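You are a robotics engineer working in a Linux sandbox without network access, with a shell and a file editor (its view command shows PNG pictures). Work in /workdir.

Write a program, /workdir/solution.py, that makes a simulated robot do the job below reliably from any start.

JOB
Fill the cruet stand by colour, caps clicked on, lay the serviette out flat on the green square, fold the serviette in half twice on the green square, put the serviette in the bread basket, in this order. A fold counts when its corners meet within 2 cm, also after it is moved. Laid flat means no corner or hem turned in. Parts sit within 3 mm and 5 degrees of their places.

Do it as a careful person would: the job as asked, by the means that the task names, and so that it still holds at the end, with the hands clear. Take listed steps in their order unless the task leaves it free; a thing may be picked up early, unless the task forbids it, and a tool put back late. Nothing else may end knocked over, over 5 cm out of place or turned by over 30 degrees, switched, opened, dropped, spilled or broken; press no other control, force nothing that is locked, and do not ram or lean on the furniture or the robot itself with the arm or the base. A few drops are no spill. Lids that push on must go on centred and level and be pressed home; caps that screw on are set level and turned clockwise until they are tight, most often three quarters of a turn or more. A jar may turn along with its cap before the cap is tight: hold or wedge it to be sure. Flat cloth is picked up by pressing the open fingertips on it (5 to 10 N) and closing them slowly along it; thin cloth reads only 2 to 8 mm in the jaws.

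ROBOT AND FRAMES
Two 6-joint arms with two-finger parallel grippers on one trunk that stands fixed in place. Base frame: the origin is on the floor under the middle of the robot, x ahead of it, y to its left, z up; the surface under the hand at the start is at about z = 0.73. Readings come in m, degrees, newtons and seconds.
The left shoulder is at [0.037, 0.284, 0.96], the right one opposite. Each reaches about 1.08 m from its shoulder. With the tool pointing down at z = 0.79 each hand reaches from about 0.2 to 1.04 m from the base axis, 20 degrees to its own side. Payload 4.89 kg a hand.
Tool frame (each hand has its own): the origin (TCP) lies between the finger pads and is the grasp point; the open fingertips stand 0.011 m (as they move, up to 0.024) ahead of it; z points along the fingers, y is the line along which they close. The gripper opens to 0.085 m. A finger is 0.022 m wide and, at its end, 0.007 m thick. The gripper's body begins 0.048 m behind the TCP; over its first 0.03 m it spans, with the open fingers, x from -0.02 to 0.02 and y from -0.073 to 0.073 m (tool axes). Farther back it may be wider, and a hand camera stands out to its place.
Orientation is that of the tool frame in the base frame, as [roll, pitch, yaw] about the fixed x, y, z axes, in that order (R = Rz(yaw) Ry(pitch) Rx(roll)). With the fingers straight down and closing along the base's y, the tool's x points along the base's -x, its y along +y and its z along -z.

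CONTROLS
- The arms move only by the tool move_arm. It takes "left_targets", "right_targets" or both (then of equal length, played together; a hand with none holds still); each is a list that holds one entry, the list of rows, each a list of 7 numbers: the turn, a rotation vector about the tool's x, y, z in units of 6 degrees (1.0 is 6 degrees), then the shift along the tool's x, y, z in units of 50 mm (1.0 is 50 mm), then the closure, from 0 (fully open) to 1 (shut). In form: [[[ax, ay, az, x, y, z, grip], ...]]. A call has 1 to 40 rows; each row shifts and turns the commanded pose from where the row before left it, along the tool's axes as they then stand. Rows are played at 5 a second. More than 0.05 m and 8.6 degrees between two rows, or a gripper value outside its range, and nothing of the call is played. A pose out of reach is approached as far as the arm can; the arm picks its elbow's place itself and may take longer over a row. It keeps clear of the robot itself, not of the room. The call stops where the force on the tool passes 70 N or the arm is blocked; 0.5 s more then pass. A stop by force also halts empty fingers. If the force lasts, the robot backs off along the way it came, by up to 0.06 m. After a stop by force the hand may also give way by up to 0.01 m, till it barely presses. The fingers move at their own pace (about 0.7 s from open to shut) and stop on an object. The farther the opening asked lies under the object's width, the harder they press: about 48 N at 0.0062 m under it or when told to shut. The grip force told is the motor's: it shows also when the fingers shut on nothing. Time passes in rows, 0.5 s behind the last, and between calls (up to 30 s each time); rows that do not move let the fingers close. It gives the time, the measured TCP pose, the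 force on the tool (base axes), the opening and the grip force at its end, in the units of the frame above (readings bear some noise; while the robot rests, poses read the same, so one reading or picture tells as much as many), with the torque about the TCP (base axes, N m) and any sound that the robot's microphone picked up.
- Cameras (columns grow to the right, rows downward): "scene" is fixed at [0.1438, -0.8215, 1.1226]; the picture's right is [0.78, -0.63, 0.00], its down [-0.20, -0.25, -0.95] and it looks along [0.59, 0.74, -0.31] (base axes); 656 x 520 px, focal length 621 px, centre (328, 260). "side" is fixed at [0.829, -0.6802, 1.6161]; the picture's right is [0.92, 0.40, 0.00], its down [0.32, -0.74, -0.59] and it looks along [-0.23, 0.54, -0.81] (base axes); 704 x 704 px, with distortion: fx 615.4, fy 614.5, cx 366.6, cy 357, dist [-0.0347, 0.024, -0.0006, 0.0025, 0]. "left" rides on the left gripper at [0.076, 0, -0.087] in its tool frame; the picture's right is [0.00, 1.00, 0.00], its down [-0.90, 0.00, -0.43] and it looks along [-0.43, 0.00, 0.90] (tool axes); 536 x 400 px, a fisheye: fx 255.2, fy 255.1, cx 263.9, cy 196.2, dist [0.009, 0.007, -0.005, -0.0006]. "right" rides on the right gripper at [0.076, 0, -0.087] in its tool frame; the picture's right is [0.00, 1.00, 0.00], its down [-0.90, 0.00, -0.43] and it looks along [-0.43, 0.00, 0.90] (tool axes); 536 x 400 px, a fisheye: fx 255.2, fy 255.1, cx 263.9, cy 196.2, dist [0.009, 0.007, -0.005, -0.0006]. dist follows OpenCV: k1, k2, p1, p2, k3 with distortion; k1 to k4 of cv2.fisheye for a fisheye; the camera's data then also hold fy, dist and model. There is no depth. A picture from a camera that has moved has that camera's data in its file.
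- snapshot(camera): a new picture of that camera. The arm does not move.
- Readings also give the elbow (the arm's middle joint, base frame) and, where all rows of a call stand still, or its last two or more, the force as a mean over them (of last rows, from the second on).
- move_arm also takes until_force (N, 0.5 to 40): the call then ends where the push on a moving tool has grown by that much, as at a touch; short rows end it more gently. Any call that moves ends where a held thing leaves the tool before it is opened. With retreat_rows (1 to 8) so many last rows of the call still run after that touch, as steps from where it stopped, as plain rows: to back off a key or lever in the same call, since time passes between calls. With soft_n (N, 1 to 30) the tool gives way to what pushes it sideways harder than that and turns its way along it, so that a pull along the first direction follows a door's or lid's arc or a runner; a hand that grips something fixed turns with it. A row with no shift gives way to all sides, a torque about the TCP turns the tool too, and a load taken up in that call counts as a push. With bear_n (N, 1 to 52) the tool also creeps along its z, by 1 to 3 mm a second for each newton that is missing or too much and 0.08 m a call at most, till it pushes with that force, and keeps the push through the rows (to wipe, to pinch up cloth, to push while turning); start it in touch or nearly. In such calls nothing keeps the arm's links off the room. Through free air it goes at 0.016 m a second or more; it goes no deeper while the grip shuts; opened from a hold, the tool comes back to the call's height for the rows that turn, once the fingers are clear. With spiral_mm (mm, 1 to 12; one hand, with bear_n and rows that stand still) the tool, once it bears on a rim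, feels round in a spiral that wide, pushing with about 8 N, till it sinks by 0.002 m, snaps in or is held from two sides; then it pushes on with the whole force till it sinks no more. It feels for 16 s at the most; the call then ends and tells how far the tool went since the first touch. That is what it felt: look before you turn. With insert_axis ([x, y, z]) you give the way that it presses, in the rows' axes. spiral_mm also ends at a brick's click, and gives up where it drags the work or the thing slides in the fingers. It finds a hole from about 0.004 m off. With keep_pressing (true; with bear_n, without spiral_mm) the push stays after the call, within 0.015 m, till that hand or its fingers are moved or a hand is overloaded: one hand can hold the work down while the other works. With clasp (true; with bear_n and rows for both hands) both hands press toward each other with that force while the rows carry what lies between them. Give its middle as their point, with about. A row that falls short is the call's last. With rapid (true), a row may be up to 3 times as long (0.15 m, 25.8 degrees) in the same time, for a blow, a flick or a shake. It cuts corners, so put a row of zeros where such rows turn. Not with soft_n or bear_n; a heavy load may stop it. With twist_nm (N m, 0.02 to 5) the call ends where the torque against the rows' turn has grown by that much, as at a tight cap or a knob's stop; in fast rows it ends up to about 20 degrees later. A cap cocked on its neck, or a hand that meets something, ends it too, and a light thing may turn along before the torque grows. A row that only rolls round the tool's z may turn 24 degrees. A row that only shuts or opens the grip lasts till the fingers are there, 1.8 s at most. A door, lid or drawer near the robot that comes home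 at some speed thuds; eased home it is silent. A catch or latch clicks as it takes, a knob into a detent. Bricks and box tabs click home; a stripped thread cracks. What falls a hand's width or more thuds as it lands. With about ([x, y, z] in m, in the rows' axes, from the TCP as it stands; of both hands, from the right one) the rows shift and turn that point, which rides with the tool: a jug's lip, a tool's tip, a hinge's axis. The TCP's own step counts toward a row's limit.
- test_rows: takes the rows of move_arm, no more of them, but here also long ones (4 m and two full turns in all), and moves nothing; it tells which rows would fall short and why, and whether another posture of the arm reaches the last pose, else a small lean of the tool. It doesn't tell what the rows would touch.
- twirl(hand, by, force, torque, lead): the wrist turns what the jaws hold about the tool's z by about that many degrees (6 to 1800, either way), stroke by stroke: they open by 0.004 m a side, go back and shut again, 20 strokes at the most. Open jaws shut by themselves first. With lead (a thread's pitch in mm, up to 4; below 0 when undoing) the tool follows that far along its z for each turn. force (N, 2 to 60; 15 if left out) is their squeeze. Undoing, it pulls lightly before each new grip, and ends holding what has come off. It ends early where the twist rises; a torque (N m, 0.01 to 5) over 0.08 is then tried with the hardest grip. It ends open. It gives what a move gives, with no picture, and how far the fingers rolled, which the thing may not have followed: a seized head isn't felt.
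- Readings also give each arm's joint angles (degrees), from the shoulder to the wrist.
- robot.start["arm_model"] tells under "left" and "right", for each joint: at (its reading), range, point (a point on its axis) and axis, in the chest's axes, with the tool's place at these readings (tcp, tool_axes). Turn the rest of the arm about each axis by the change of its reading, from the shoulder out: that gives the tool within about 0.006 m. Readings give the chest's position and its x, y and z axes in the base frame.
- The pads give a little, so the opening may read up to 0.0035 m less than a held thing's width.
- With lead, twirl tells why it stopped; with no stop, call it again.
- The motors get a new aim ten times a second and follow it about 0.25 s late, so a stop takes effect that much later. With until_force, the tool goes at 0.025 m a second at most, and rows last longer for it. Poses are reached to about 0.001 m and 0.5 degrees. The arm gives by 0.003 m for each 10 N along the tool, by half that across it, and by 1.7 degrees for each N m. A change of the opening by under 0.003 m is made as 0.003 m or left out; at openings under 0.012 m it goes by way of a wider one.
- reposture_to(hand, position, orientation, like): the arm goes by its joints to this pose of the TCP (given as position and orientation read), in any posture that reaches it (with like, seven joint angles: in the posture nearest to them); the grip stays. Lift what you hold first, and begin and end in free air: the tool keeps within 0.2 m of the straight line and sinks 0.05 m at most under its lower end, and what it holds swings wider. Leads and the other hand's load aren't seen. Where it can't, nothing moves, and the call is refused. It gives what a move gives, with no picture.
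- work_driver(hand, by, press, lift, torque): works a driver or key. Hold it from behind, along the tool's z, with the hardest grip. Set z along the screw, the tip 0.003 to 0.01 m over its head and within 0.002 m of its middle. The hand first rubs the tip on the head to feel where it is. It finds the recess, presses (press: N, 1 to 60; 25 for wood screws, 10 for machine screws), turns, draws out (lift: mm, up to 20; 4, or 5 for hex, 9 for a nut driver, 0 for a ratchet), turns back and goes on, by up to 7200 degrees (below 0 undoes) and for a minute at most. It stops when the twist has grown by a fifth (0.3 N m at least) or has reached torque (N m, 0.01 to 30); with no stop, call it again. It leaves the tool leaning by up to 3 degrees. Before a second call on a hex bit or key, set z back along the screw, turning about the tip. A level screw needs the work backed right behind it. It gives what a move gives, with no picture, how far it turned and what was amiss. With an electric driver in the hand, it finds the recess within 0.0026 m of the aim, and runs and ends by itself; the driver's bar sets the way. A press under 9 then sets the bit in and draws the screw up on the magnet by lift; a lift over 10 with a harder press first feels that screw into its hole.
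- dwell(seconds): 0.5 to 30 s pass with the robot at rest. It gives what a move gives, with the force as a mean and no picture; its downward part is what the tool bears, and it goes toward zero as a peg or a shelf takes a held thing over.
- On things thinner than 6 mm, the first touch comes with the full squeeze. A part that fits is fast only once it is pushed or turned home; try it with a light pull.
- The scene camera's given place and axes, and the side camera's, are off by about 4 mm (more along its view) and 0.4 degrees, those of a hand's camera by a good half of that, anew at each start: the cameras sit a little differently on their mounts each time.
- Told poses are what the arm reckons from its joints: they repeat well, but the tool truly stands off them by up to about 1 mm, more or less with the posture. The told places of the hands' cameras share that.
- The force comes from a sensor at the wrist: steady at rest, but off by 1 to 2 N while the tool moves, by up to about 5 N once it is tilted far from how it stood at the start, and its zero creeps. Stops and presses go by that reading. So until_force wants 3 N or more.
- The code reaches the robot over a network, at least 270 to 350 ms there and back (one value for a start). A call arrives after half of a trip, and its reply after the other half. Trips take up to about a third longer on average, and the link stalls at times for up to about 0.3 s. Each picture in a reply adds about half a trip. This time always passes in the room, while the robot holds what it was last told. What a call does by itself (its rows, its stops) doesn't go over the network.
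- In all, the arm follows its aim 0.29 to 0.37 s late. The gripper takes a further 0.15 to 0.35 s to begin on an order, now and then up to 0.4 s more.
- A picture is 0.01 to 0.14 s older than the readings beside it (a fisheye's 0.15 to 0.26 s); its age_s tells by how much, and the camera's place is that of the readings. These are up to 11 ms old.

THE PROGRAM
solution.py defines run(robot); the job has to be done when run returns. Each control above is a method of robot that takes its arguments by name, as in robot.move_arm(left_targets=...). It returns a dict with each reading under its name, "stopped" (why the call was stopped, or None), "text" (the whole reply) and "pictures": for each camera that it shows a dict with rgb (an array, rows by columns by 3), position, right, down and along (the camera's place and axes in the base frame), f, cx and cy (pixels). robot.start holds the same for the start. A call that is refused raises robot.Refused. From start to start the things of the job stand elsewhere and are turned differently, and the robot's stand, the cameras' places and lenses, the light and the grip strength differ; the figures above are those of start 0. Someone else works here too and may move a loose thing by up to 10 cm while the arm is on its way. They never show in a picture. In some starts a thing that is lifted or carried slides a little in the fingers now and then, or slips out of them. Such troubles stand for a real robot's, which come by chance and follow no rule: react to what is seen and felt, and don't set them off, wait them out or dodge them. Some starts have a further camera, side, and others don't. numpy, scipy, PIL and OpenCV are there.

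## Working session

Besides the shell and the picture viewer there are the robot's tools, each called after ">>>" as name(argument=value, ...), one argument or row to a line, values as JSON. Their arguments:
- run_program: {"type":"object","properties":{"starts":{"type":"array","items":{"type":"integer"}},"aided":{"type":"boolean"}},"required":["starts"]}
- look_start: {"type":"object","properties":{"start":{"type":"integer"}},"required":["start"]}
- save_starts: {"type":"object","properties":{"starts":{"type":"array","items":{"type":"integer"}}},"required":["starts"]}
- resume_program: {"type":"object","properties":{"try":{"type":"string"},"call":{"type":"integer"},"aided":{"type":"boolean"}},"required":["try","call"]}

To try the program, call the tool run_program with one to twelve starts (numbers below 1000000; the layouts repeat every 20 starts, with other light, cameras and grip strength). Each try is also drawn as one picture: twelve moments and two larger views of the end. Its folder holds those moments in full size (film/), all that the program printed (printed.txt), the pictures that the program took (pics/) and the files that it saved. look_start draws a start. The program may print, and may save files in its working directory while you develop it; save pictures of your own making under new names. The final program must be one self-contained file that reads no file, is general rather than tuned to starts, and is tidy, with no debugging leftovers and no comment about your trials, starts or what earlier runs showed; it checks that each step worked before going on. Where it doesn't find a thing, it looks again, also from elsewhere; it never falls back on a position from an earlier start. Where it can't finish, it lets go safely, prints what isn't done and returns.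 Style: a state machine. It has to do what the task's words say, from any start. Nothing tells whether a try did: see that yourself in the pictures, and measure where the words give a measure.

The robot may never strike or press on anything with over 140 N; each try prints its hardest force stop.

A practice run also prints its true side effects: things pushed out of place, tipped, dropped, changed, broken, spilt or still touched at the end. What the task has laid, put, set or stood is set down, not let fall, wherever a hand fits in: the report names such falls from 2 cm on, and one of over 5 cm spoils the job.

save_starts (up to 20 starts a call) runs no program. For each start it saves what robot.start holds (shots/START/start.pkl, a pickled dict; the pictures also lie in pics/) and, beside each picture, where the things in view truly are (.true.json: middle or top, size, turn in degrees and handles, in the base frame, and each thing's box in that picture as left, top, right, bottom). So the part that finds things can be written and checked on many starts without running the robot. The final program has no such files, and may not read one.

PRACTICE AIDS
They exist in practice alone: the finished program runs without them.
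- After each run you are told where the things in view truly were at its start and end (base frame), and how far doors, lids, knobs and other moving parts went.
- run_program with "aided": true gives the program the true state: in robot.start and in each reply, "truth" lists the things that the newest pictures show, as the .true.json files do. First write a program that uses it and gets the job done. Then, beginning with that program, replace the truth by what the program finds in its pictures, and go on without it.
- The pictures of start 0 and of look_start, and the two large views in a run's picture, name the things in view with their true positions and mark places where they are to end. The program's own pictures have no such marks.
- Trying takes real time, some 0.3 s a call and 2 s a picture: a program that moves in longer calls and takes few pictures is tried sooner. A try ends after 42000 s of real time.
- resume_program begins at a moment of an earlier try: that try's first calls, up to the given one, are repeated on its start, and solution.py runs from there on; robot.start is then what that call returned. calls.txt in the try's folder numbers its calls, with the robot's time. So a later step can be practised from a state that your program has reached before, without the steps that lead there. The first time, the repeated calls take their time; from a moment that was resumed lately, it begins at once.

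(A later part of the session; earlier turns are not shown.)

```bash
cd /workdir/dev; sed -n 1,400p p7_cloth.py
```

```text
# ---------------------------------------------------------------- handling cloth

PINCH = 0.04                # the opening from which a corner or hem is pinched up
ONE_LAYER = 0.0014          # the jaws read at least this much on a pinched-up layer
LOOK_HEIGHT = 0.44
CLOSE_HEIGHT = 0.36


@dataclass(frozen=True)
class Scoop:
    """A hand that leans along way, one finger above the other, with the lower fingertip over a spot."""
    spot: np.ndarray
    way: float
    roll: float = 0.0
    lean: float = 52.0

    def pose(self, height, opening=0.0, back=0.0):
        pose = Pose(np.zeros(3), self.way + 90 + self.roll, tuple(self.lean * heading(self.way)), opening)
        axes = pose.axes
        lower = pose.ahead * axes[:, 2] - opening / 2 * np.sign(axes[2, 1]) * axes[:, 1]
        return pose.shifted(at(self.spot - back * heading(self.way), TABLE + height) - lower)

    def entry(self, opening):
        """From beside the cloth, below the table's top, to right under it."""
        low = -0.01 - 0.4 * opening
        return [self.pose(low, opening, 0.04), self.pose(low, opening), self.pose(-0.004, opening)]


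class Fingers:
    """What one or both hands do to cloth that lies on the table."""

    def __init__(self, arms):
        self.arms = arms

    def pose(self, hand, xy, height, yaw, lean=(0, 0), opening=0.0, level=False):
        """Fingertips at a height over xy; level keeps both of them equally high when the arm must lean to reach."""
        pose = Pose(np.zeros(3), yaw, tuple(lean), opening).tip_at(at(xy, TABLE + height))
        way = heading(yaw) * np.sign(heading(yaw) @ (xy - self.arms.base[hand][:2])) if level else None
        return self.arms.within_reach(hand, pose, way)

    def track(self, hand, spots, yaws, lean=(0, 0)):
        """Poses of the shut fingertips on the table, all with the lean that the farthest of them needs."""
        lean = max((self.pose(hand, xy, 0, 0, lean).lean for xy in spots), key=lambda needed: gap(needed, lean))
        return [self.pose(hand, xy, 0, yaw, lean) for xy, yaw in zip(spots, np.broadcast_to(yaws, len(spots)))]

    def can_follow(self, tracks):
        return self.arms.can_go({h: self.arms.over(h, track[0]) + track[1:] for h, track in tracks.items()})

    def approach(self, poses):
        """Brings the fingertips to just over the table at these poses; false if something is in their way."""
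        arms = self.arms
        if len(poses) == 1:
            arms.park(other(*poses))
        arms.move({h: arms.over(h, pose.raised(0.03)) for h, pose in poses.items()})
        if (any(np.linalg.norm(arms.measured(h).p - pose.raised(0.03).p) > 0.02 for h, pose in poses.items())
                or arms.move({h: [pose.raised(0.012), pose.raised(0.004)] for h, pose in poses.items()})):
            arms.rise(poses, 0.05)
            return False
        return True

    def press(self, hands, force):
        for _ in range(3):
            self.arms.move({h: self.arms.aim[h] for h in hands}, rows=4, bear_n=force)
            if all(self.arms.force(h)[2] > 0.4 * force for h in hands):
                break

    def drag(self, tracks, step=0.012):
        """Presses the fingertips on the cloth and slides it along the table; false if they didn't get there."""
        arms = self.arms
        if not self.approach({h: track[0] for h, track in tracks.items()}):
            return False
        self.press(tracks, 6)
        legs = {h: [pose.raised(arms.aim[h].p[2] - track[0].p[2]) for pose in track[1:]] for h, track in tracks.items()}
        return not arms.move(legs, step, bear_n=6)

    def slide(self, tracks, step=0.012):
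        self.drag(tracks, step)
        self.arms.rise(tracks, 0.04, 0.02)

    def holds(self, hand):
        arms = self.arms
        return arms.aim[hand].opening < 0.001 and 0.0005 < arms.width(hand) < 0.02 and hand not in arms.emptied

    def pinch(self, hand, pose, force=9, drift=(0, 0)):
        """Presses the open fingertips on the cloth and shuts them along it, rocking a little, while the hand drifts."""
        arms = self.arms
        self.press([hand], force)
        aim = arms.aim[hand]
        steps = [replace(aim.spread(pose.opening * (1 - k / 10)).shifted(at(drift, 0) * k / 10), yaw=aim.yaw + k % 2)
                 for k in range(1, 11)]
        arms.move({hand: steps + steps[-1:]})
        if not self.holds(hand) or arms.width(hand) < ONE_LAYER:
            raise Slipped

    def unpinch(self, shifts):
        """Opens the fingers while they press on the table, which draws the pinched fold flat again."""
        arms = self.arms
        self.press(shifts, 4)
        steps = {h: [replace(arms.aim[h].spread(0.054 * k / 8).shifted(at(shift, 0) * k / 8), yaw=arms.aim[h].yaw + k % 2)
                     for k in (1, 2, 3, 4, 5, 6, 7, 8, 8)] for h, shift in shifts.items()}
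        arms.move(steps)
        arms.rise(shifts, 0.04, 0.015)

    def carry(self, legs, step):
        """A move along waypoints with the cloth in the fingers."""
        if self.arms.move(legs, step) == OUT_OF_REACH:
            self.arms.move({h: leg[-1] for h, leg in legs.items()}, step)
        if not all(self.holds(h) and np.linalg.norm(self.arms.measured(h).p - leg[-1].p) < 0.06 for h, leg in legs.items()):
            raise Slipped

    def scoop(self, scoops, opening):
        """Brings a finger up under cloth that stands out over the table's edge, and shuts the other down on it."""
        arms, entries = self.arms, {h: scoop.entry(opening) for h, scoop in scoops.items()}
        if arms.move({h: arms.over(h, entry[0]) for h, entry in entries.items()}):
            arms.rise(scoops, 0.05)
            raise Slipped
        if not arms.move({h: entry[1:] for h, entry in entries.items()}, 0.012):
            arms.move({h: scoop.pose(0.0, 0.015, -0.002) for h, scoop in scoops.items()}, 0.004)
            arms.move({h: [scoop.pose(0.001, 0.0, -0.003)] * 2 for h, scoop in scoops.items()}, rows=2)
            if all(map(self.holds, scoops)):
                return
        self.unscoop(scoops, opening)
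        raise Slipped

    def unscoop(self, scoops, opening):
        self.arms.move({h: scoop.entry(opening)[::-1] for h, scoop in scoops.items()}, 0.012)

    def release(self, scoops, height, rises):
        """Opens leaning fingers a little and draws them out from between the layers, each rising by so much."""
        self.arms.move({h: scoop.pose(height, 0.02) for h, scoop in scoops.items()}, rows=3)
        self.arms.move({h: [scoop.pose(height + rises[h], 0.02, 0.03), scoop.pose(height + 0.05, 0.02, 0.04)]
                        for h, scoop in scoops.items()}, 0.012)


class Bench:
    """Knows where the green square, the table's near edge, the basket and the serviette are."""

    def __init__(self, arms, eyes):
        self.arms, self.eyes, self.fingers = arms, eyes, Fingers(arms)
        self.green = self.basket = self.where = None
        self.edge = None        # the table's near edge, along the green square's first axis

    def find_green(self):
        for xy in ((0.62, 0.25), (0.75, 0.45), (0.55, 0.0), (0.8, 0.1)):
            for _ in range(3):
                plan = Plan(self.eyes.look("left", xy, LOOK_HEIGHT), xy, 0.45, TABLE, 0.002)
                patch = green_patch(plan)
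                if patch.sum() * plan.cell ** 2 < 0.02:
                    break
                square = Square.around(plan.xy[patch])
                if abs(square.size[0] - square.size[1]) < 0.015 and square.size.min() > SIDE + 0.03:
                    return self.measure_green(plan.view, square)
                xy = square.centre + 0.5 * (square.centre - xy)
        raise Stuck("the green square is not to be seen")

    def measure_green(self, first, square):
        views = [first] + [self.eyes.look("left", square.centre, height, yaw)
                           for height, yaw in ((LOOK_HEIGHT, 90), (0.33, 0), (LOOK_HEIGHT, -90))]
        sightings = [(view, green_edges(view, square), None) for view in views]
        shape = lambda x: Square(x[:2], np.degrees(x[2]), (x[3], x[3]))
        misfit = lambda x, view, pixels, _: shape(x).outside(view.points(pixels, TABLE))
        self.green = shape(self.eyes.calibrate("left", [s for s in sightings if len(s[1]) > 8], misfit,
                                               [*square.centre, np.radians(square.turn), square.size.mean()]))
        self.edge = -wood_before(View(views[1].picture, self.eyes.mount["left"]), self.green)

    def feel_edge(self):
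        """Touches the table's near edge with the side of the shut fingers."""
        arms, green = self.arms, self.green
        arms.park("left")
        for guess in self.edge - np.arange(0, 0.07, 0.03):
            start, end = (self.fingers.pose("right", green.point(guess + run, -0.05), -0.008, green.turn)
                          for run in (-0.035, 0.02))
            arms.move({"right": arms.over("right", start.raised(0.016))})
            touched = (not arms.move({"right": start}, 0.004, until_force=4)
                       and arms.move({"right": end}, 0.004, until_force=4))
            self.edge = green.local(arms.measured("right").tip[:2])[0] + 0.011
            arms.move({"right": [start.to(start.p, arms.aim["right"].p[2]), start.raised(0.05)]})
            if touched:
                return
        raise Stuck("the table's near edge is not to be felt")

    def find_basket(self):
        places = [self.green.point(*place) for place in ((0.15, -0.65), (0.05, -0.4), (0, -0.8), (0.3, -0.55))]
        for xy in places if self.basket is None else [self.basket.centre] + places:
            for _ in range(3):
                basket = basket_in(self.eyes.look("right", xy, CLOSE_HEIGHT), xy)
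                if basket is None:
                    break
                if gap(basket.centre, xy) < 0.04:
                    self.basket = basket
                    return
                xy = basket.centre
        raise Stuck("the basket is not to be seen")

    def hand_for(self, xy):
        return "left" if self.green.local(xy)[1] > -0.42 else "right"

    def look(self, height):
        """Finds the cloth, first where it was last, and takes it in from above."""
        places = [self.green.point(*place) for place in ((0, -0.3), (0, 0), (0.1, -0.6), (0, 0.3), (0.25, -0.2))]
        for xy in places if self.where is None else [self.where] + places:
            for _ in range(4):
                plan = Plan(self.eyes.look(self.hand_for(xy), xy, height), xy, 0.32)
                cloth = Cloth(plan, self.on_table(plan.xy, 0.006))
                if not cloth.found:
                    break
                self.where = (cloth.points.min(0) + cloth.points.max(0)) / 2
                if cloth.whole and gap(self.where, xy) < 0.07:
                    return cloth
                xy, height = self.where, height + (0 if cloth.whole else 0.04)
        raise Stuck("the serviette is not to be seen")

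    def look_again(self, cloth):
        """Adds a picture from farther left, which shows whether the corners lie on the table."""
        second = self.eyes.look("left", self.where + [0, 0.14], LOOK_HEIGHT)
        return Cloth(cloth.plan, cloth.table, Plan(second, self.where, 0.32))

    def on_table(self, points, margin):
        """Whether points lie so far clear of the table's near edge."""
        return self.green.local(points)[..., 0] > self.edge + margin

    def overhangs(self, cloth):
        return not self.on_table(cloth.outline, 0.009).all()

    def on_green(self, cloth):
        return self.green.outside(cloth.outline).max() < 0.0

    def in_basket(self, cloth):
        return self.basket is not None and self.basket.outside(cloth.outline).max() < 0.005


# ---------------------------------------------------------------- spreading the serviette

CORNER_GRIP = 0.036         # from a corner's tip to where it is pinched
CORNER_PRESS = 0.024        # and to where a fingertip slides it


def lay_path(end, trail, length):
    """Places and heights along which a hanging length of cloth is swept onto the table and drawn out to the end."""
    return [(end + run * trail, height) for run, height in
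            ((length + 0.055, length + 0.012), (length - 0.015, length - 0.03), (0.012, 0.025), (0, 0.003))]


def yaws_for(turn):
    """The first and last yaw of a hand that turns by so much and ends with its fingers closing along x."""
    last = 90 if turn > 0 else -90
    return last - turn, last


class Lay:
    """The way of two hands that hold one hem; the cloth is to end beyond them (1) or between them and the robot (-1)."""

    def __init__(self, fingers, green, centre, beyond, yaws):
        self.fingers, self.green, self.centre, self.yaws = fingers, green, centre, yaws
        self.trail = beyond * green.axes[0]
        self.path = lay_path(centre - self.trail * (SIDE / 2 - 0.035), self.trail, SIDE - 0.025)

    def pair(self, xy, height, apart):
        aside, crowd = self.green.axes[1], np.clip((0.21 - apart) * 200, 0, 22)
        return {h: self.fingers.pose(h, xy + SIGN[h] * aside * apart / 2, height, self.green.turn + self.yaws[h],
                                     -SIGN[h] * crowd * aside, level=height < 0.03) for h in HANDS}

    def top(self, apart):
        return self.pair(self.path[1][0], SIDE + 0.06, apart)

    def lift(self, grips):
        """From the grips up to the top, while the hem turns about its middle."""
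        top = self.top(min(gap(grips["left"].tip, grips["right"].tip) - 0.005, 0.205))
        first, last = ((pair["left"].tip - pair["right"].tip)[:2] / 2 for pair in (grips, top))
        legs = {h: [grips[h].raised(0.02)] for h in HANDS}
        for share in (0.15, 0.4, 0.7, 1):
            poses = {h: grips[h].blend(top[h], share) for h in HANDS}
            middle = (poses["left"].tip + poses["right"].tip)[:2] / 2
            half = np.interp(share, (0, 1), np.linalg.norm([first, last], axis=1)) * heading(
                bearing(first) + share * wrap(bearing(last) - bearing(first)))
            z = np.interp(share ** 0.6, (0, 1), (TABLE, top["left"].tip[2]))
            for h, pose in poses.items():
                legs[h].append(self.fingers.arms.within_reach(h, pose.tip_at(at(middle + SIGN[h] * half, z))))
        return legs

    def down(self, apart):
        stages = [self.pair(xy, height, apart) for xy, height in self.path]
        return {h: [stage[h] for stage in stages] for h in HANDS}


class Spreader:
    """Works a crumpled cloth flat on the green square, a step at a time."""

    def __init__(self, bench):
        self.bench, self.arms, self.fingers = bench, bench.arms, bench.fingers
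        self.steps = []
        self.best = 0.0         # the largest area so far
        self.stale = 0          # the steps since it last grew
        self.chance = np.random.default_rng(0)

    def streak(self, step):
        """How many times in a row this step was the last one taken."""
        return len(list(itertools.takewhile(step.__eq__, reversed(self.steps))))

    def since(self, *steps):
        """The steps taken since the last of these."""
        return list(itertools.takewhile(lambda step: step not in steps, reversed(self.steps)))

    def step(self, cloth):
        self.best, self.stale = (cloth.area, 0) if cloth.area > self.best + 0.003 else (self.best, self.stale + 1)
        try:
            self.choose(cloth)
        except Slipped:
            self.set_down()

    def start_afresh(self):
        self.best, self.stale = 0.0, 0

    def choose(self, cloth):
        bench = self.bench
        if cloth.open and self.streak("square up") < 3 and self.square_up(cloth):
            return
        flattest = cloth.area > 0.93 * SIDE ** 2
        tuck = self.pick_tuck(cloth) if flattest or not self.streak("tease") or not any(cloth.hems()) else None
        if tuck and (self.strip(cloth, tuck) if abs(self.to_robot(tuck)) < 60
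                     else self.streak("spin") < 2 and self.spin(cloth, np.clip(1.1 * self.to_robot(tuck), -100, 100))):
            return
        if self.stale > (20 if self.best > 0.8 * SIDE ** 2 else 9) or bench.hand_for(bench.where) == "right":
            return self.shake_out(cloth)
        if min(self.streak("lift"), self.stale) < 2:
            if cloth.corners and not cloth.open:
                cloth = bench.look_again(cloth)
            plan = self.plan_lift(cloth.hems())
            if not plan and self.stale and cloth.area < 0.8 * SIDE ** 2:
                plan = self.plan_lift(cloth.part_hems(0.19 if self.stale < 3 else 0.14))
            if plan:
                return self.lift_and_lay(*plan)
        return self.tease(cloth)

    def square_up(self, cloth):
        """Slides two corners of an open cloth to their places, so that the rest is drawn flat behind them."""
        arms, green, options = self.arms, self.bench.green, []
        tips, ideal = cloth.squared()
        shift = green.centre - tips.mean(0)
        slack = np.array([(tip - place) @ c.inward for tip, place, c in zip(tips, ideal, cloth.corners)]).clip(0)
        for i in range(4):
            pair = [i, (i + 1) % 4]
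            out = heading(green.facing(bearing(tips[pair].mean(0) - tips.mean(0))).turn)
            need, sideways = shift @ out, shift @ across(out)
            most = max(need, 0.025)
            left_over = sideways - np.clip(sideways, -most, most)
            middle = green.centre + out * np.clip(0.025 - need, 0, 0.028) - across(out) * left_over
            starts = [tips[k] + CORNER_PRESS * cloth.corners[k].inward for k in pair]
            ends = [middle + (SIDE / 2 + 0.002 - CORNER_PRESS / np.sqrt(2)) * (out + side * across(out)) for side in (-1, 1)]
            options.append((need + 2 * slack[pair].sum(), middle, starts, ends))
        for _, middle, starts, ends in sorted(options, key=lambda option: -option[0])[:2]:
            order = np.argsort([-(start @ [0.5, 1]) for start in starts])
            tracks = {h: self.fingers.track(h, [starts[k], ends[k]], bearing(starts[k] - arms.base[h][:2]))
                      for h, k in zip(HANDS, order)}
            if self.bench.on_table(np.array(starts), 0.02).all() and self.fingers.can_follow(tracks):
                self.steps.append("square up")
                self.fingers.slide(tracks)
                self.bench.where = middle
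                return True
        return False

    def tease(self, cloth):
        """Drags the cloth by a free corner, else by its rim, so that what lies tucked under it trails out."""
        self.steps.append("tease")
        bench, green, count, options = self.bench, self.bench.green, self.streak("tease"), []
        by_rim = count % 3 == 1 and cloth.area < 0.7 * SIDE ** 2
        core = cloth.core(0.014)
        nearest = cloth.outline[np.argmin(cloth.outline @ green.axes[0])]
        room = Square(green.point(0.02, -0.08), green.turn, (0.32, 0.48))
        for way in map(heading, range(0, 360, 15)):
            grips = [(c.tip + CORNER_PRESS * c.inward, -(c.ahead, c.behind)[k] @ way + 0.3 * ((count + k) % 2))
                     for c in cloth.corners if -c.inward @ way > 0.2 for k in (0, 1)]
            if not grips or by_rim:
                grips = [(core[np.argmax(core @ way)], -2.0 if cloth.corners and not by_rim else 0.0)]
            for start, merit in grips:
                runs = [run for run in np.arange(0.04, 0.25, 0.01) if room.outside(start + run * way) < 0
                        and (way @ green.axes[0] >= 0 or bench.on_table(nearest + run * way, 0.04))]
                if runs and bench.on_table(start, 0.015):
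                    end = start + max(runs) * way
                    options.append((merit + 5 * max(runs) - gap(end, room.centre) + 0.2 * self.chance.random(), start, end))
        if not options:
            raise Stuck("the serviette lies where it can't be dragged")
        _, start, end = max(options, key=lambda option: option[0])
        self.fingers.slide({"left": self.fingers.track("left", [start, end], wrap(bearing(end - start) + 90, 180))}, 0.02)
        bench.where = bench.where + 0.8 * (end - start)

    def pick_tuck(self, cloth):
        """The turned-in corner or hem to open next, if the cloth is flat enough for that."""
        strips = self.since("lift", "tease", "shake out").count("strip")
        if cloth.area < 0.8 * SIDE ** 2 or strips >= 4:
            return None
        tucks = list(cloth.tucks(opposite=strips == 2 and len(cloth.corners) == 4))
        if max(tuck.depth for tuck in tucks) > 0.07:
            return None
        handy = lambda tuck: 0.02 * tuck.hides_corner - abs(self.to_robot(tuck)) / 12000
        return max(tucks, key=lambda tuck: tuck.depth + handy(tuck) * (1 if strips < 2 else 0.3))

    def to_robot(self, tuck):
        """The turn that points a tuck at the table's near edge."""
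        return wrap(self.bench.green.turn + 180 - bearing(tuck.out))
```

```bash
cd /workdir/dev; sed -n 400,760p p7_cloth.py
```

```text
        return wrap(self.bench.green.turn + 180 - bearing(tuck.out))

    def spin(self, cloth, turn):
        """Turns the cloth about its middle, with a fingertip on either side."""
        green, shares = self.bench.green, np.linspace(0, 1, 8)
        way = green.turn + 90 - turn / 2
        radius = min(0.14, *(gap(cloth.rim(SIGN[h] * heading(way), 0.025), cloth.centre) for h in HANDS))
        offsets = np.array([(radius + 0.002 * share) * heading(way + share * turn) for share in shares])
        for aside in (-0.1, -0.15, -0.05, -0.2):
            goal = green.point(0.01, aside)
            middles = cloth.centre + np.outer(shares, goal - cloth.centre)
            tracks = {h: self.fingers.track(h, middles + SIGN[h] * offsets, (shares - 0.5) * turn - 15 * SIGN[h])
                      for h in HANDS}
            if self.fingers.can_follow(tracks):
                self.steps.append("spin")
                self.fingers.slide(tracks)
                self.bench.where = goal
                return True
        return False

    def strip(self, cloth, tuck):
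        """Slides a tuck out over the table's edge and back under a hovering fingertip, so that the edge strips it open."""
        arms, fingers, green, edge = self.arms, self.fingers, self.bench.green, self.bench.edge
        core, turn, shares = cloth.core(0.016), self.to_robot(tuck), np.linspace(0, 1, 5)
        behind = tuck.foot - (np.clip(tuck.depth, 0.02, 0.04) + 0.014) * tuck.out
        lead, tail = core[np.argmin(np.linalg.norm(core - behind, axis=1))], cloth.rim(-tuck.out, 0.025)
        overhang = (tuck.foot - lead) @ tuck.out - 0.011
        pull = at((2 * overhang + 0.025) * green.axes[0], 0)
        turned = lambda v, by: np.linalg.norm(v) * heading(bearing(v) + by)
        for aside, front in itertools.product((-0.1, -0.15, -0.05, -0.2, 0), HANDS[::1 if turn > 0 else -1]):
            goal = green.point(edge - overhang + (tuck.foot - cloth.centre) @ tuck.out, aside)
            tracks = {h: fingers.track(h, [cloth.centre + s * (goal - cloth.centre) + turned(spot - cloth.centre, s * turn)
                                           for s in shares], green.turn + (shares - 1) * turn)
                      for h, spot in ((front, lead), (other(front), tail))}
            hover = [fingers.pose(front, goal + turned(spot - cloth.centre, turn), 0.0045, green.turn)
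                     for spot in (lead, tuck.foot - 0.008 * tuck.out)]
            lasts = {front: hover[1], other(front): tracks[other(front)][-1]}
            if fingers.can_follow({h: tracks[h] + [last, last.shifted(pull)] for h, last in lasts.items()}):
                break
        else:
            return False
        self.steps.append("strip")
        if fingers.drag(tracks):
            arms.move({front: hover}, 0.008)
            arms.move({h: arms.aim[h].shifted(pull) for h in HANDS}, 0.006)
            arms.move({front: arms.aim[front].shifted(at(-0.008 * green.axes[0], 0))})
            fingers.press([front], 8)
        arms.rise(HANDS, 0.04, 0.02)
        self.bench.where = goal + pull[:2]
        return True

    def shake_out(self, cloth):
        """Lifts the cloth by one spot of its rim, so that its folds fall open."""
        self.steps.append("shake out")
        self.start_afresh()
        bench, box, core = self.bench, cloth.box(), cloth.core(0.02)
        hand, out = bench.hand_for(bench.where), box.axes[np.argmin(box.size)]
        out = out * np.sign(out.sum())
        spot, floor = box.centre + out * box.size.min() / 2 + across(out) * self.chance.uniform(-0.04, 0.04), 0.0
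        if bench.basket is not None and bench.basket.outside(core).min() < -0.04:
            spot, floor = bench.basket.centre, 0.006
        spot = core[np.argmin(np.linalg.norm(core - spot, axis=1))]
        first, last = yaws_for(wrap(90 - bearing(out)))
        grip = self.fingers.pose(hand, spot, floor, first, opening=PINCH, level=True)
        if self.fingers.approach({hand: grip}):
            self.fingers.pinch(hand, grip)
            self.sweep(hand, last)

    def sweep(self, hand, yaw):
        """Lays what hangs from one hand out along the table."""
        arms, fingers, green = self.arms, self.fingers, self.bench.green
        end, aim, aside = green.point(0.02, 0.1 if hand == "left" else -0.05), arms.aim[hand], green.axes[1]
        up = arms.within_reach(hand, aim.raised(max(TABLE + 0.34 - aim.tip[2], 0)))
        down = [fingers.pose(hand, xy, height, yaw) for xy, height in lay_path(end, -aside, 0.33)]
        fingers.carry({hand: [up] + down}, 0.035)
        fingers.unpinch({hand: (0, 0)})
        self.bench.where = end - 0.17 * aside

    def plan_lift(self, hems):
        """The best way for both hands to take the ends of a hem and lay the cloth down again, or None."""
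        arms, bench, plans = self.arms, self.bench, []
        inset = CORNER_GRIP + 0.006 * (self.steps.count("slip") % 3)
        for a, b in hems:
            for corners, beyond in (({"left": a, "right": b}, 1), ({"left": b, "right": a}, -1)):
                turn = wrap(bearing(corners["left"].tip - corners["right"].tip) - 90)
                if -105 < turn < 75 and all(bench.on_table(c.tip + inset * c.inward, 0.03) for c in (a, b)):
                    merit = min(a.match, b.match) + 0.15 * beyond - abs(turn) / 500 - 20 * max(a.height, b.height)
                    plans.append((merit + 0.15 * self.stale * self.chance.random(), corners, beyond, turn))
        for _, corners, beyond, turn in sorted(plans, key=lambda plan: -plan[0]):
            crowd = np.clip((0.26 - gap(corners["left"].tip, corners["right"].tip)) * 170, 0, 24)
            grips, drifts, yaws = {}, {}, {}
            for hand, corner in corners.items():
                spot, yaw = corner.tip + inset * corner.inward, -SIGN[hand] * (90 - 45 * beyond)
                start = yaw + turn + wrap(bearing(corner.inward) - yaw - turn)
                azimuth = bearing(spot - arms.base[hand][:2])
                flip = 0 if abs(start - azimuth) < 145 else -180 * np.sign(start - azimuth)
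                grips[hand] = self.fingers.pose(hand, spot, 0, start + flip, crowd * corner.inward, PINCH, True)
                drifts[hand] = -SIGN[hand] * beyond * across(corner.inward) * PINCH / 2
                yaws[hand] = yaw + flip
            for aside in (0, -0.07, -0.14, -0.21):
                lay = Lay(self.fingers, bench.green, bench.green.point(0.02 * beyond, aside), beyond, yaws)
                pinched = {h: grips[h].spread(0).shifted(at(drifts[h], -0.005)) for h in HANDS}
                lift, down = lay.lift(pinched), lay.down(SIDE - 0.04)
                legs = {h: arms.over(h, grips[h].raised(-0.01))[1:] + [pinched[h]] + lift[h] + down[h] for h in HANDS}
                if all(arms.reaches(h, pose) for h in HANDS for pose in legs[h]) and arms.can_go(legs):
                    return grips, drifts, lay
        return None

    def lift_and_lay(self, grips, drifts, lay):
        """Lifts the cloth by two corners, draws their hem taut and lays it down with the rest trailing out behind."""
        self.steps.append("lift")
        arms, fingers = self.arms, self.fingers
        if not fingers.approach(grips):
            return
        for hand in HANDS:
            fingers.pinch(hand, grips[hand], drift=drifts[hand])
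        fingers.carry(lay.lift({h: arms.aim[h] for h in HANDS}), 0.035)
        arms.move(lay.top(SIDE - 0.02), 0.005, until_force=3)
        if not all(map(fingers.holds, HANDS)):
            raise Slipped
        fingers.carry(lay.down(gap(arms.measured("left").tip, arms.measured("right").tip) - 0.005), 0.03)
        fingers.unpinch({h: 0.025 * unit(SIGN[h] * lay.green.axes[1] - lay.trail) for h in HANDS})
        self.bench.where = lay.centre

    def set_down(self):
        """After a slip, lays down whatever the hands still hold and takes them clear."""
        self.steps.append("slip")
        arms, fingers = self.arms, self.fingers
        shut = [h for h in HANDS if arms.aim[h].opening < 0.001]
        low = [h for h in shut if arms.measured(h).tip[2] < TABLE + 0.02 and np.linalg.norm(arms.aim[h].lean) < 45]
        keepers = [h for h in shut if h not in low and fingers.holds(h)][:1]
        if low:
            fingers.unpinch({h: (0, 0) for h in low})
        for hand in HANDS:
            if hand not in keepers:
                arms.move({hand: arms.aim[hand].spread(PINCH).raised(0.03)})
                if keepers:
                    arms.park(hand)
        for hand in keepers:
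            try:
                self.sweep(hand, float(np.clip(arms.aim[hand].yaw, -90, 90)))
            except Slipped:
                arms.move({hand: arms.aim[hand].spread(PINCH)})


# ---------------------------------------------------------------- folding the serviette

OVERHANG = 0.023            # so far the cloth stands out over the table's edge to be taken by its faces
CLEARANCE = 0.016           # from the table's edge to the middle of a fingertip that passes it
BITE = 0.021                # how far in from the cloth's side the fingertips take it
FOLD_OPENING, CARRY_OPENING = 0.06, 0.075
SLANTS = ((12, 12, 15), (12, 20, 15), (12, 12, 7), (6, 20, 15))     # left and right hand at the edge, right hand at the end


class Turnover:
    """The way of a hand that takes a near corner at the table's edge and turns it over onto the far one.

    crease is the side on which the cloth is already folded: 1 left, -1 right, 0 none."""

    def __init__(self, bench, hand, near, far, crease, slants):
        side, green = SIGN[hand], bench.green
        beyond, inward, high = (-0.009, 0.003, 0.072) if crease else (-0.003, 0.005, 0.06)
        start = np.array([bench.edge - CLEARANCE, near[1] - side * BITE])
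        end = far + (start - near) * [-1, 1] + [beyond, 0.004 * crease - side * inward]
        first, last = (slants[0], 15) if hand == "left" else slants[1:]

        def scoop(share):
            turned = np.clip((share - 0.05) / 0.85, 0, 1)
            way = green.turn - side * (90 - first + turned * (first + last))
            return Scoop(green.point(*(start + share * (end - start))), way, side * 180 * turned, 52 - 2 * turned)

        run, self.low, self.rise = end[0] - start[0], 0.013, 0.024 if crease == side else 0.012
        self.first, self.last = scoop(0), scoop(1)
        self.arc = [self.first.pose(self.low, back=-0.003)] + [scoop(share).pose(height) for share, height in (
            (0.05, 0.028), (high / run, high), (0.5, high), (1 - 0.8 * (high - self.low) / run, high), (1, self.low))]


class Folder:
    """Folds the flat cloth from the table's edge and carries it to the basket; places are in the green square's axes."""

    def __init__(self, bench):
        self.bench, self.arms, self.fingers = bench, bench.arms, bench.fingers
        self.lanes = {}
        self.loose = 0.0        # the bearing from the folded cloth's middle to its loose hems or corners
        self.size = SIDE / 2    # the side of the cloth when folded twice

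    def ends(self, cloth):
        """The near and far corners; those that hang over the edge are reckoned from the far ones."""
        green = self.bench.green
        near, far = ({h: green.local(pair[h]) for h in HANDS} for pair in cloth.ends(green.turn))
        if self.bench.overhangs(cloth):
            near = {h: far[h] + SIDE * unit(near[h] - far[h]) for h in HANDS}
        return near, far

    def plan_fold(self, near, far, layers):
        crease = 0 if layers == 1 else 1 if self.loose < 45 else -1
        for slants in SLANTS:
            turns = {h: Turnover(self.bench, h, near[h], far[h], crease, slants) for h in HANDS}
            if self.fingers.can_follow({h: turn.first.entry(FOLD_OPENING) + turn.arc for h, turn in turns.items()}):
                return turns
        return None

    def lane(self, layers):
        """Where across the green square both arms can best fold a cloth of so many layers."""
        if layers not in self.lanes:
            green, half = self.bench.green, SIDE / 2 / layers
            room = green.size[1] / 2 - half - 0.008
            lanes = np.linspace(-room, room, 7 * layers)
            ideal = lambda lane: [{h: np.array([self.bench.edge - OVERHANG + run, lane + SIGN[h] * half]) for h in HANDS}
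                                  for run in (0, SIDE)]
            good = [lane for lane in lanes if self.plan_fold(*ideal(lane), layers)]
            if not good:
                raise Stuck("the arms can't reach round the table's edge")
            self.lanes[layers] = np.mean(good)
        return self.lanes[layers]

    def slide_end(self, pair, outward, along, aside, inset):
        """Presses the cloth just inside a pair of corners and draws that end out to a place."""
        green, line = self.bench.green, pair["left"] - pair["right"]
        half = np.linalg.norm(line) / 2 - 0.02
        crowd = np.clip((0.2 - 2 * half) * 200, 0, 20)
        tracks = {}
        for h in HANDS:
            start = pair[h] + outward * inset * across(unit(line)) - SIGN[h] * 0.02 * unit(line)
            spots = [green.point(*start), green.point(along - outward * inset, aside + SIGN[h] * half)]
            tracks[h] = self.fingers.track(h, spots, green.turn, -SIGN[h] * crowd * green.axes[1])
        self.fingers.slide(tracks)
        self.bench.where = green.point(along - outward * SIDE / 2, aside)

    def to_edge(self, cloth, layers):
        self.slide_end(self.ends(cloth)[0], -1, self.bench.edge - OVERHANG, self.lane(layers), 0.04)

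    def draw_back(self, cloth):
        far = self.ends(cloth)[1]
        self.slide_end(far, 1, SIDE / 2 - 0.01, (far["left"][1] + far["right"][1]) / 2, 0.025)

    def hangs_well(self, cloth, layers):
        """Whether the cloth lies square to the table's edge and stands out over it as it should."""
        near, far = self.ends(cloth)
        return (cloth.roughness() < 0.014
                and all(abs(gap(*pair.values()) - SIDE / layers) < 0.014 for pair in (near, far))
                and all(abs(self.bench.edge - near[h][0] - OVERHANG) < 0.009 for h in HANDS)
                and all(abs(near[h][1] - far[h][1]) < 0.02 for h in HANDS))

    def fold(self, cloth, layers):
        """Takes both near corners by their faces and lays them on the far ones."""
        arms, fingers = self.arms, self.fingers
        near, far = self.ends(cloth)
        turns = self.plan_fold(near, far, layers)
        if not turns:
            raise Slipped
        firsts, arcs = {h: turn.first for h, turn in turns.items()}, {h: turn.arc for h, turn in turns.items()}
        fingers.scoop(firsts, FOLD_OPENING)
        try:
            fingers.carry({h: arc[:2] for h, arc in arcs.items()}, 0.015)
            fingers.carry({h: arc[2:] for h, arc in arcs.items()}, 0.022)
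        except Slipped:
            gone = int(np.argmin([np.linalg.norm(pose.p - arms.aim["left"].p) for pose in arcs["left"]]))
            if gone < len(arcs["left"]) - 1:
                arms.move({h: arcs[h][:max(gone, 1)][::-1] + [firsts[h].pose(0.001)] for h in HANDS}, 0.022)
                fingers.unscoop(firsts, FOLD_OPENING)
                raise
        arms.move({h: arc[-1] for h, arc in arcs.items()}, 0.01)
        lasts, rises = {h: turn.last for h, turn in turns.items()}, {h: turn.rise for h, turn in turns.items()}
        fingers.release(lasts, turns["left"].low, rises)
        self.loose = 0.0 if layers == 1 else self.loose / 2
        self.bench.where = self.bench.green.point(*(far["left"] + far["right"]) / 2 - [SIDE / 4, 0])

    def askew(self, cloth):
        """The turn that would bring the halved cloth's loose hems to the right or, if they are near it, to the left."""
        box = cloth.box()
        self.loose = wrap(self.loose + wrap(box.turn + 90 * np.argmin(box.size) - self.bench.green.turn - self.loose, 180))
        turn = wrap(-90 - self.loose)
        return turn if abs(turn) < 120 else wrap(turn, 180)

    def turn_half(self, cloth):
        """Turns the halved cloth end on to the robot, with a fingertip near each of the two corners that lead."""
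        green, turn = self.bench.green, 0.85 * self.askew(cloth)
        box = cloth.box().facing(green.turn + self.loose)
        arm = (box.size / 2 - 0.022) * [-np.sign(turn), 1] @ box.axes
        arm = arm * np.sign(arm @ heading(green.turn + 90 - turn / 2))
        shares = np.linspace(0, 1, 8)
        offsets = np.array([(np.linalg.norm(arm) + 0.0015 * s) * heading(bearing(arm) + s * turn) for s in shares])
        for aside in self.lane(2) - np.arange(0, 0.16, 0.05):
            goal = green.point(-0.04, aside)
            middles = box.centre + np.outer(shares, goal - box.centre)
            tracks = {h: self.fingers.track(h, middles + SIGN[h] * offsets, -30 - 15 * SIGN[h] + (shares - 1) * turn)
                      for h in HANDS}
            if self.fingers.can_follow(tracks):
                self.fingers.slide(tracks)
                self.loose, self.bench.where = self.loose + turn, goal
                return
        raise Stuck("the arms can't turn the folded serviette")

    def quarter(self, cloth):
        """The square of the cloth that is folded twice, described so that its loose corners are near right."""
        green, box = self.bench.green, cloth.box()
        if self.bench.overhangs(cloth):
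            box = box.facing(green.turn)
            box = Square(box.point((box.size[0] - self.size) / 2, 0), box.turn, (self.size, box.size[1]))
        box = box.facing(green.turn + self.loose + 135)
        self.loose = box.turn - green.turn - 135
        if not self.bench.overhangs(cloth):
            self.size = box.size[0]
        return box

    def keeps_shape(self, cloth):
        """Whether the cloth that was folded twice is still a square of its size."""
        return cloth.roughness() < 0.02 and np.abs(self.quarter(cloth).size - 0.152).max() < 0.018

    def corner_scoop(self, aside):
        green = self.bench.green
        return Scoop(green.point(self.bench.edge - CLEARANCE, aside + BITE + 0.006), green.turn + 75, -180)

    def corners_to_edge(self, cloth):
        """Turns and slides the folded cloth under the open fingers, so that its loose corners stand out over the edge."""
        green, box = self.bench.green, self.quarter(cloth)
        turn = 1.08 * np.clip(wrap(green.turn - box.turn), -95, 95)
        asides = green.local(box.centre)[1] + np.array([0, -0.03, 0.03, -0.06, 0.06, -0.1, 0.1])
        reached = lambda corner: self.fingers.can_follow({"right": self.corner_scoop(corner).entry(CARRY_OPENING)})
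        aside = next((a for a in asides if all(reached(a - SIDE / 4 + off) for off in (-0.015, 0.015))), asides[0])
        goal = green.point(self.bench.edge - OVERHANG + self.size / 2, aside)
        pose = lambda xy, yaw: self.fingers.pose("left", xy, 0, green.turn + yaw, opening=FULL_OPEN, level=True)
        halfway = (box.centre + goal) / 2
        self.fingers.slide({"left": [pose(box.centre, -turn / 2), pose(halfway, turn / 2), pose(goal, turn / 2)]})
        self.loose, self.bench.where = self.loose + turn, goal

    def loose_corner(self, cloth):
        """The loose corners' place if they stand out over the edge as they should, else None."""
        green, box = self.bench.green, self.quarter(cloth)
        corner = green.local(box.point(*-box.size / 2))
        square = abs(wrap(box.turn - green.turn)) < 10
        return corner if square and abs(self.bench.edge - corner[0] - OVERHANG - 0.002) < 0.009 else None

    def into_basket(self, corner):
        """Takes all four corners at once and draws the cloth over the basket's rim, so that it lands flat."""
        bench, arms, fingers, green = self.bench, self.arms, self.fingers, self.bench.green
        grip = self.corner_scoop(corner[1])
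        arms.park("left")
        fingers.scoop({"right": grip}, CARRY_OPENING)
        lifted = lambda by, height: Scoop(grip.spot + by @ green.axes, green.turn + 70, -180, 48).pose(height)
        lookout = fingers.pose("right", bench.basket.point(0.06, 0.28), 0.25, green.turn - 15)
        fingers.carry({"right": [grip.pose(0.03), lifted((0.04, 0.03), 0.15), lifted((0.08, 0), 0.24), lookout]}, 0.03)
        seen = basket_in(bench.eyes.take("right"), bench.basket.centre)
        if seen and gap(seen.centre, bench.basket.centre) > 0.015:
            bench.basket = seen
        basket, bench.where = bench.basket, bench.basket.centre
        scoops = [(Scoop(basket.point(along, aside), basket.turn + way, -180, 48), height) for along, aside, way, height in (
            (0.087, 0.179, 70, 0.23), (0.062, 0.135, 70, 0.17), (0.017, 0.057, 85, 0.11), (-0.02, -0.008, 97, 0.063),
            (-0.041, -0.043, 100, 0.039))]
        poses = [scoop.pose(height) for scoop, height in scoops]
        fingers.carry({"right": poses[:1]}, 0.03)
        if arms.move({"right": poses[1:]}, 0.013) and np.linalg.norm(arms.aim["right"].p - poses[-1].p) > 0.02:
            raise Slipped
        fingers.release({"right": scoops[-1][0]}, scoops[-1][1], {"right": 0.012})
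```

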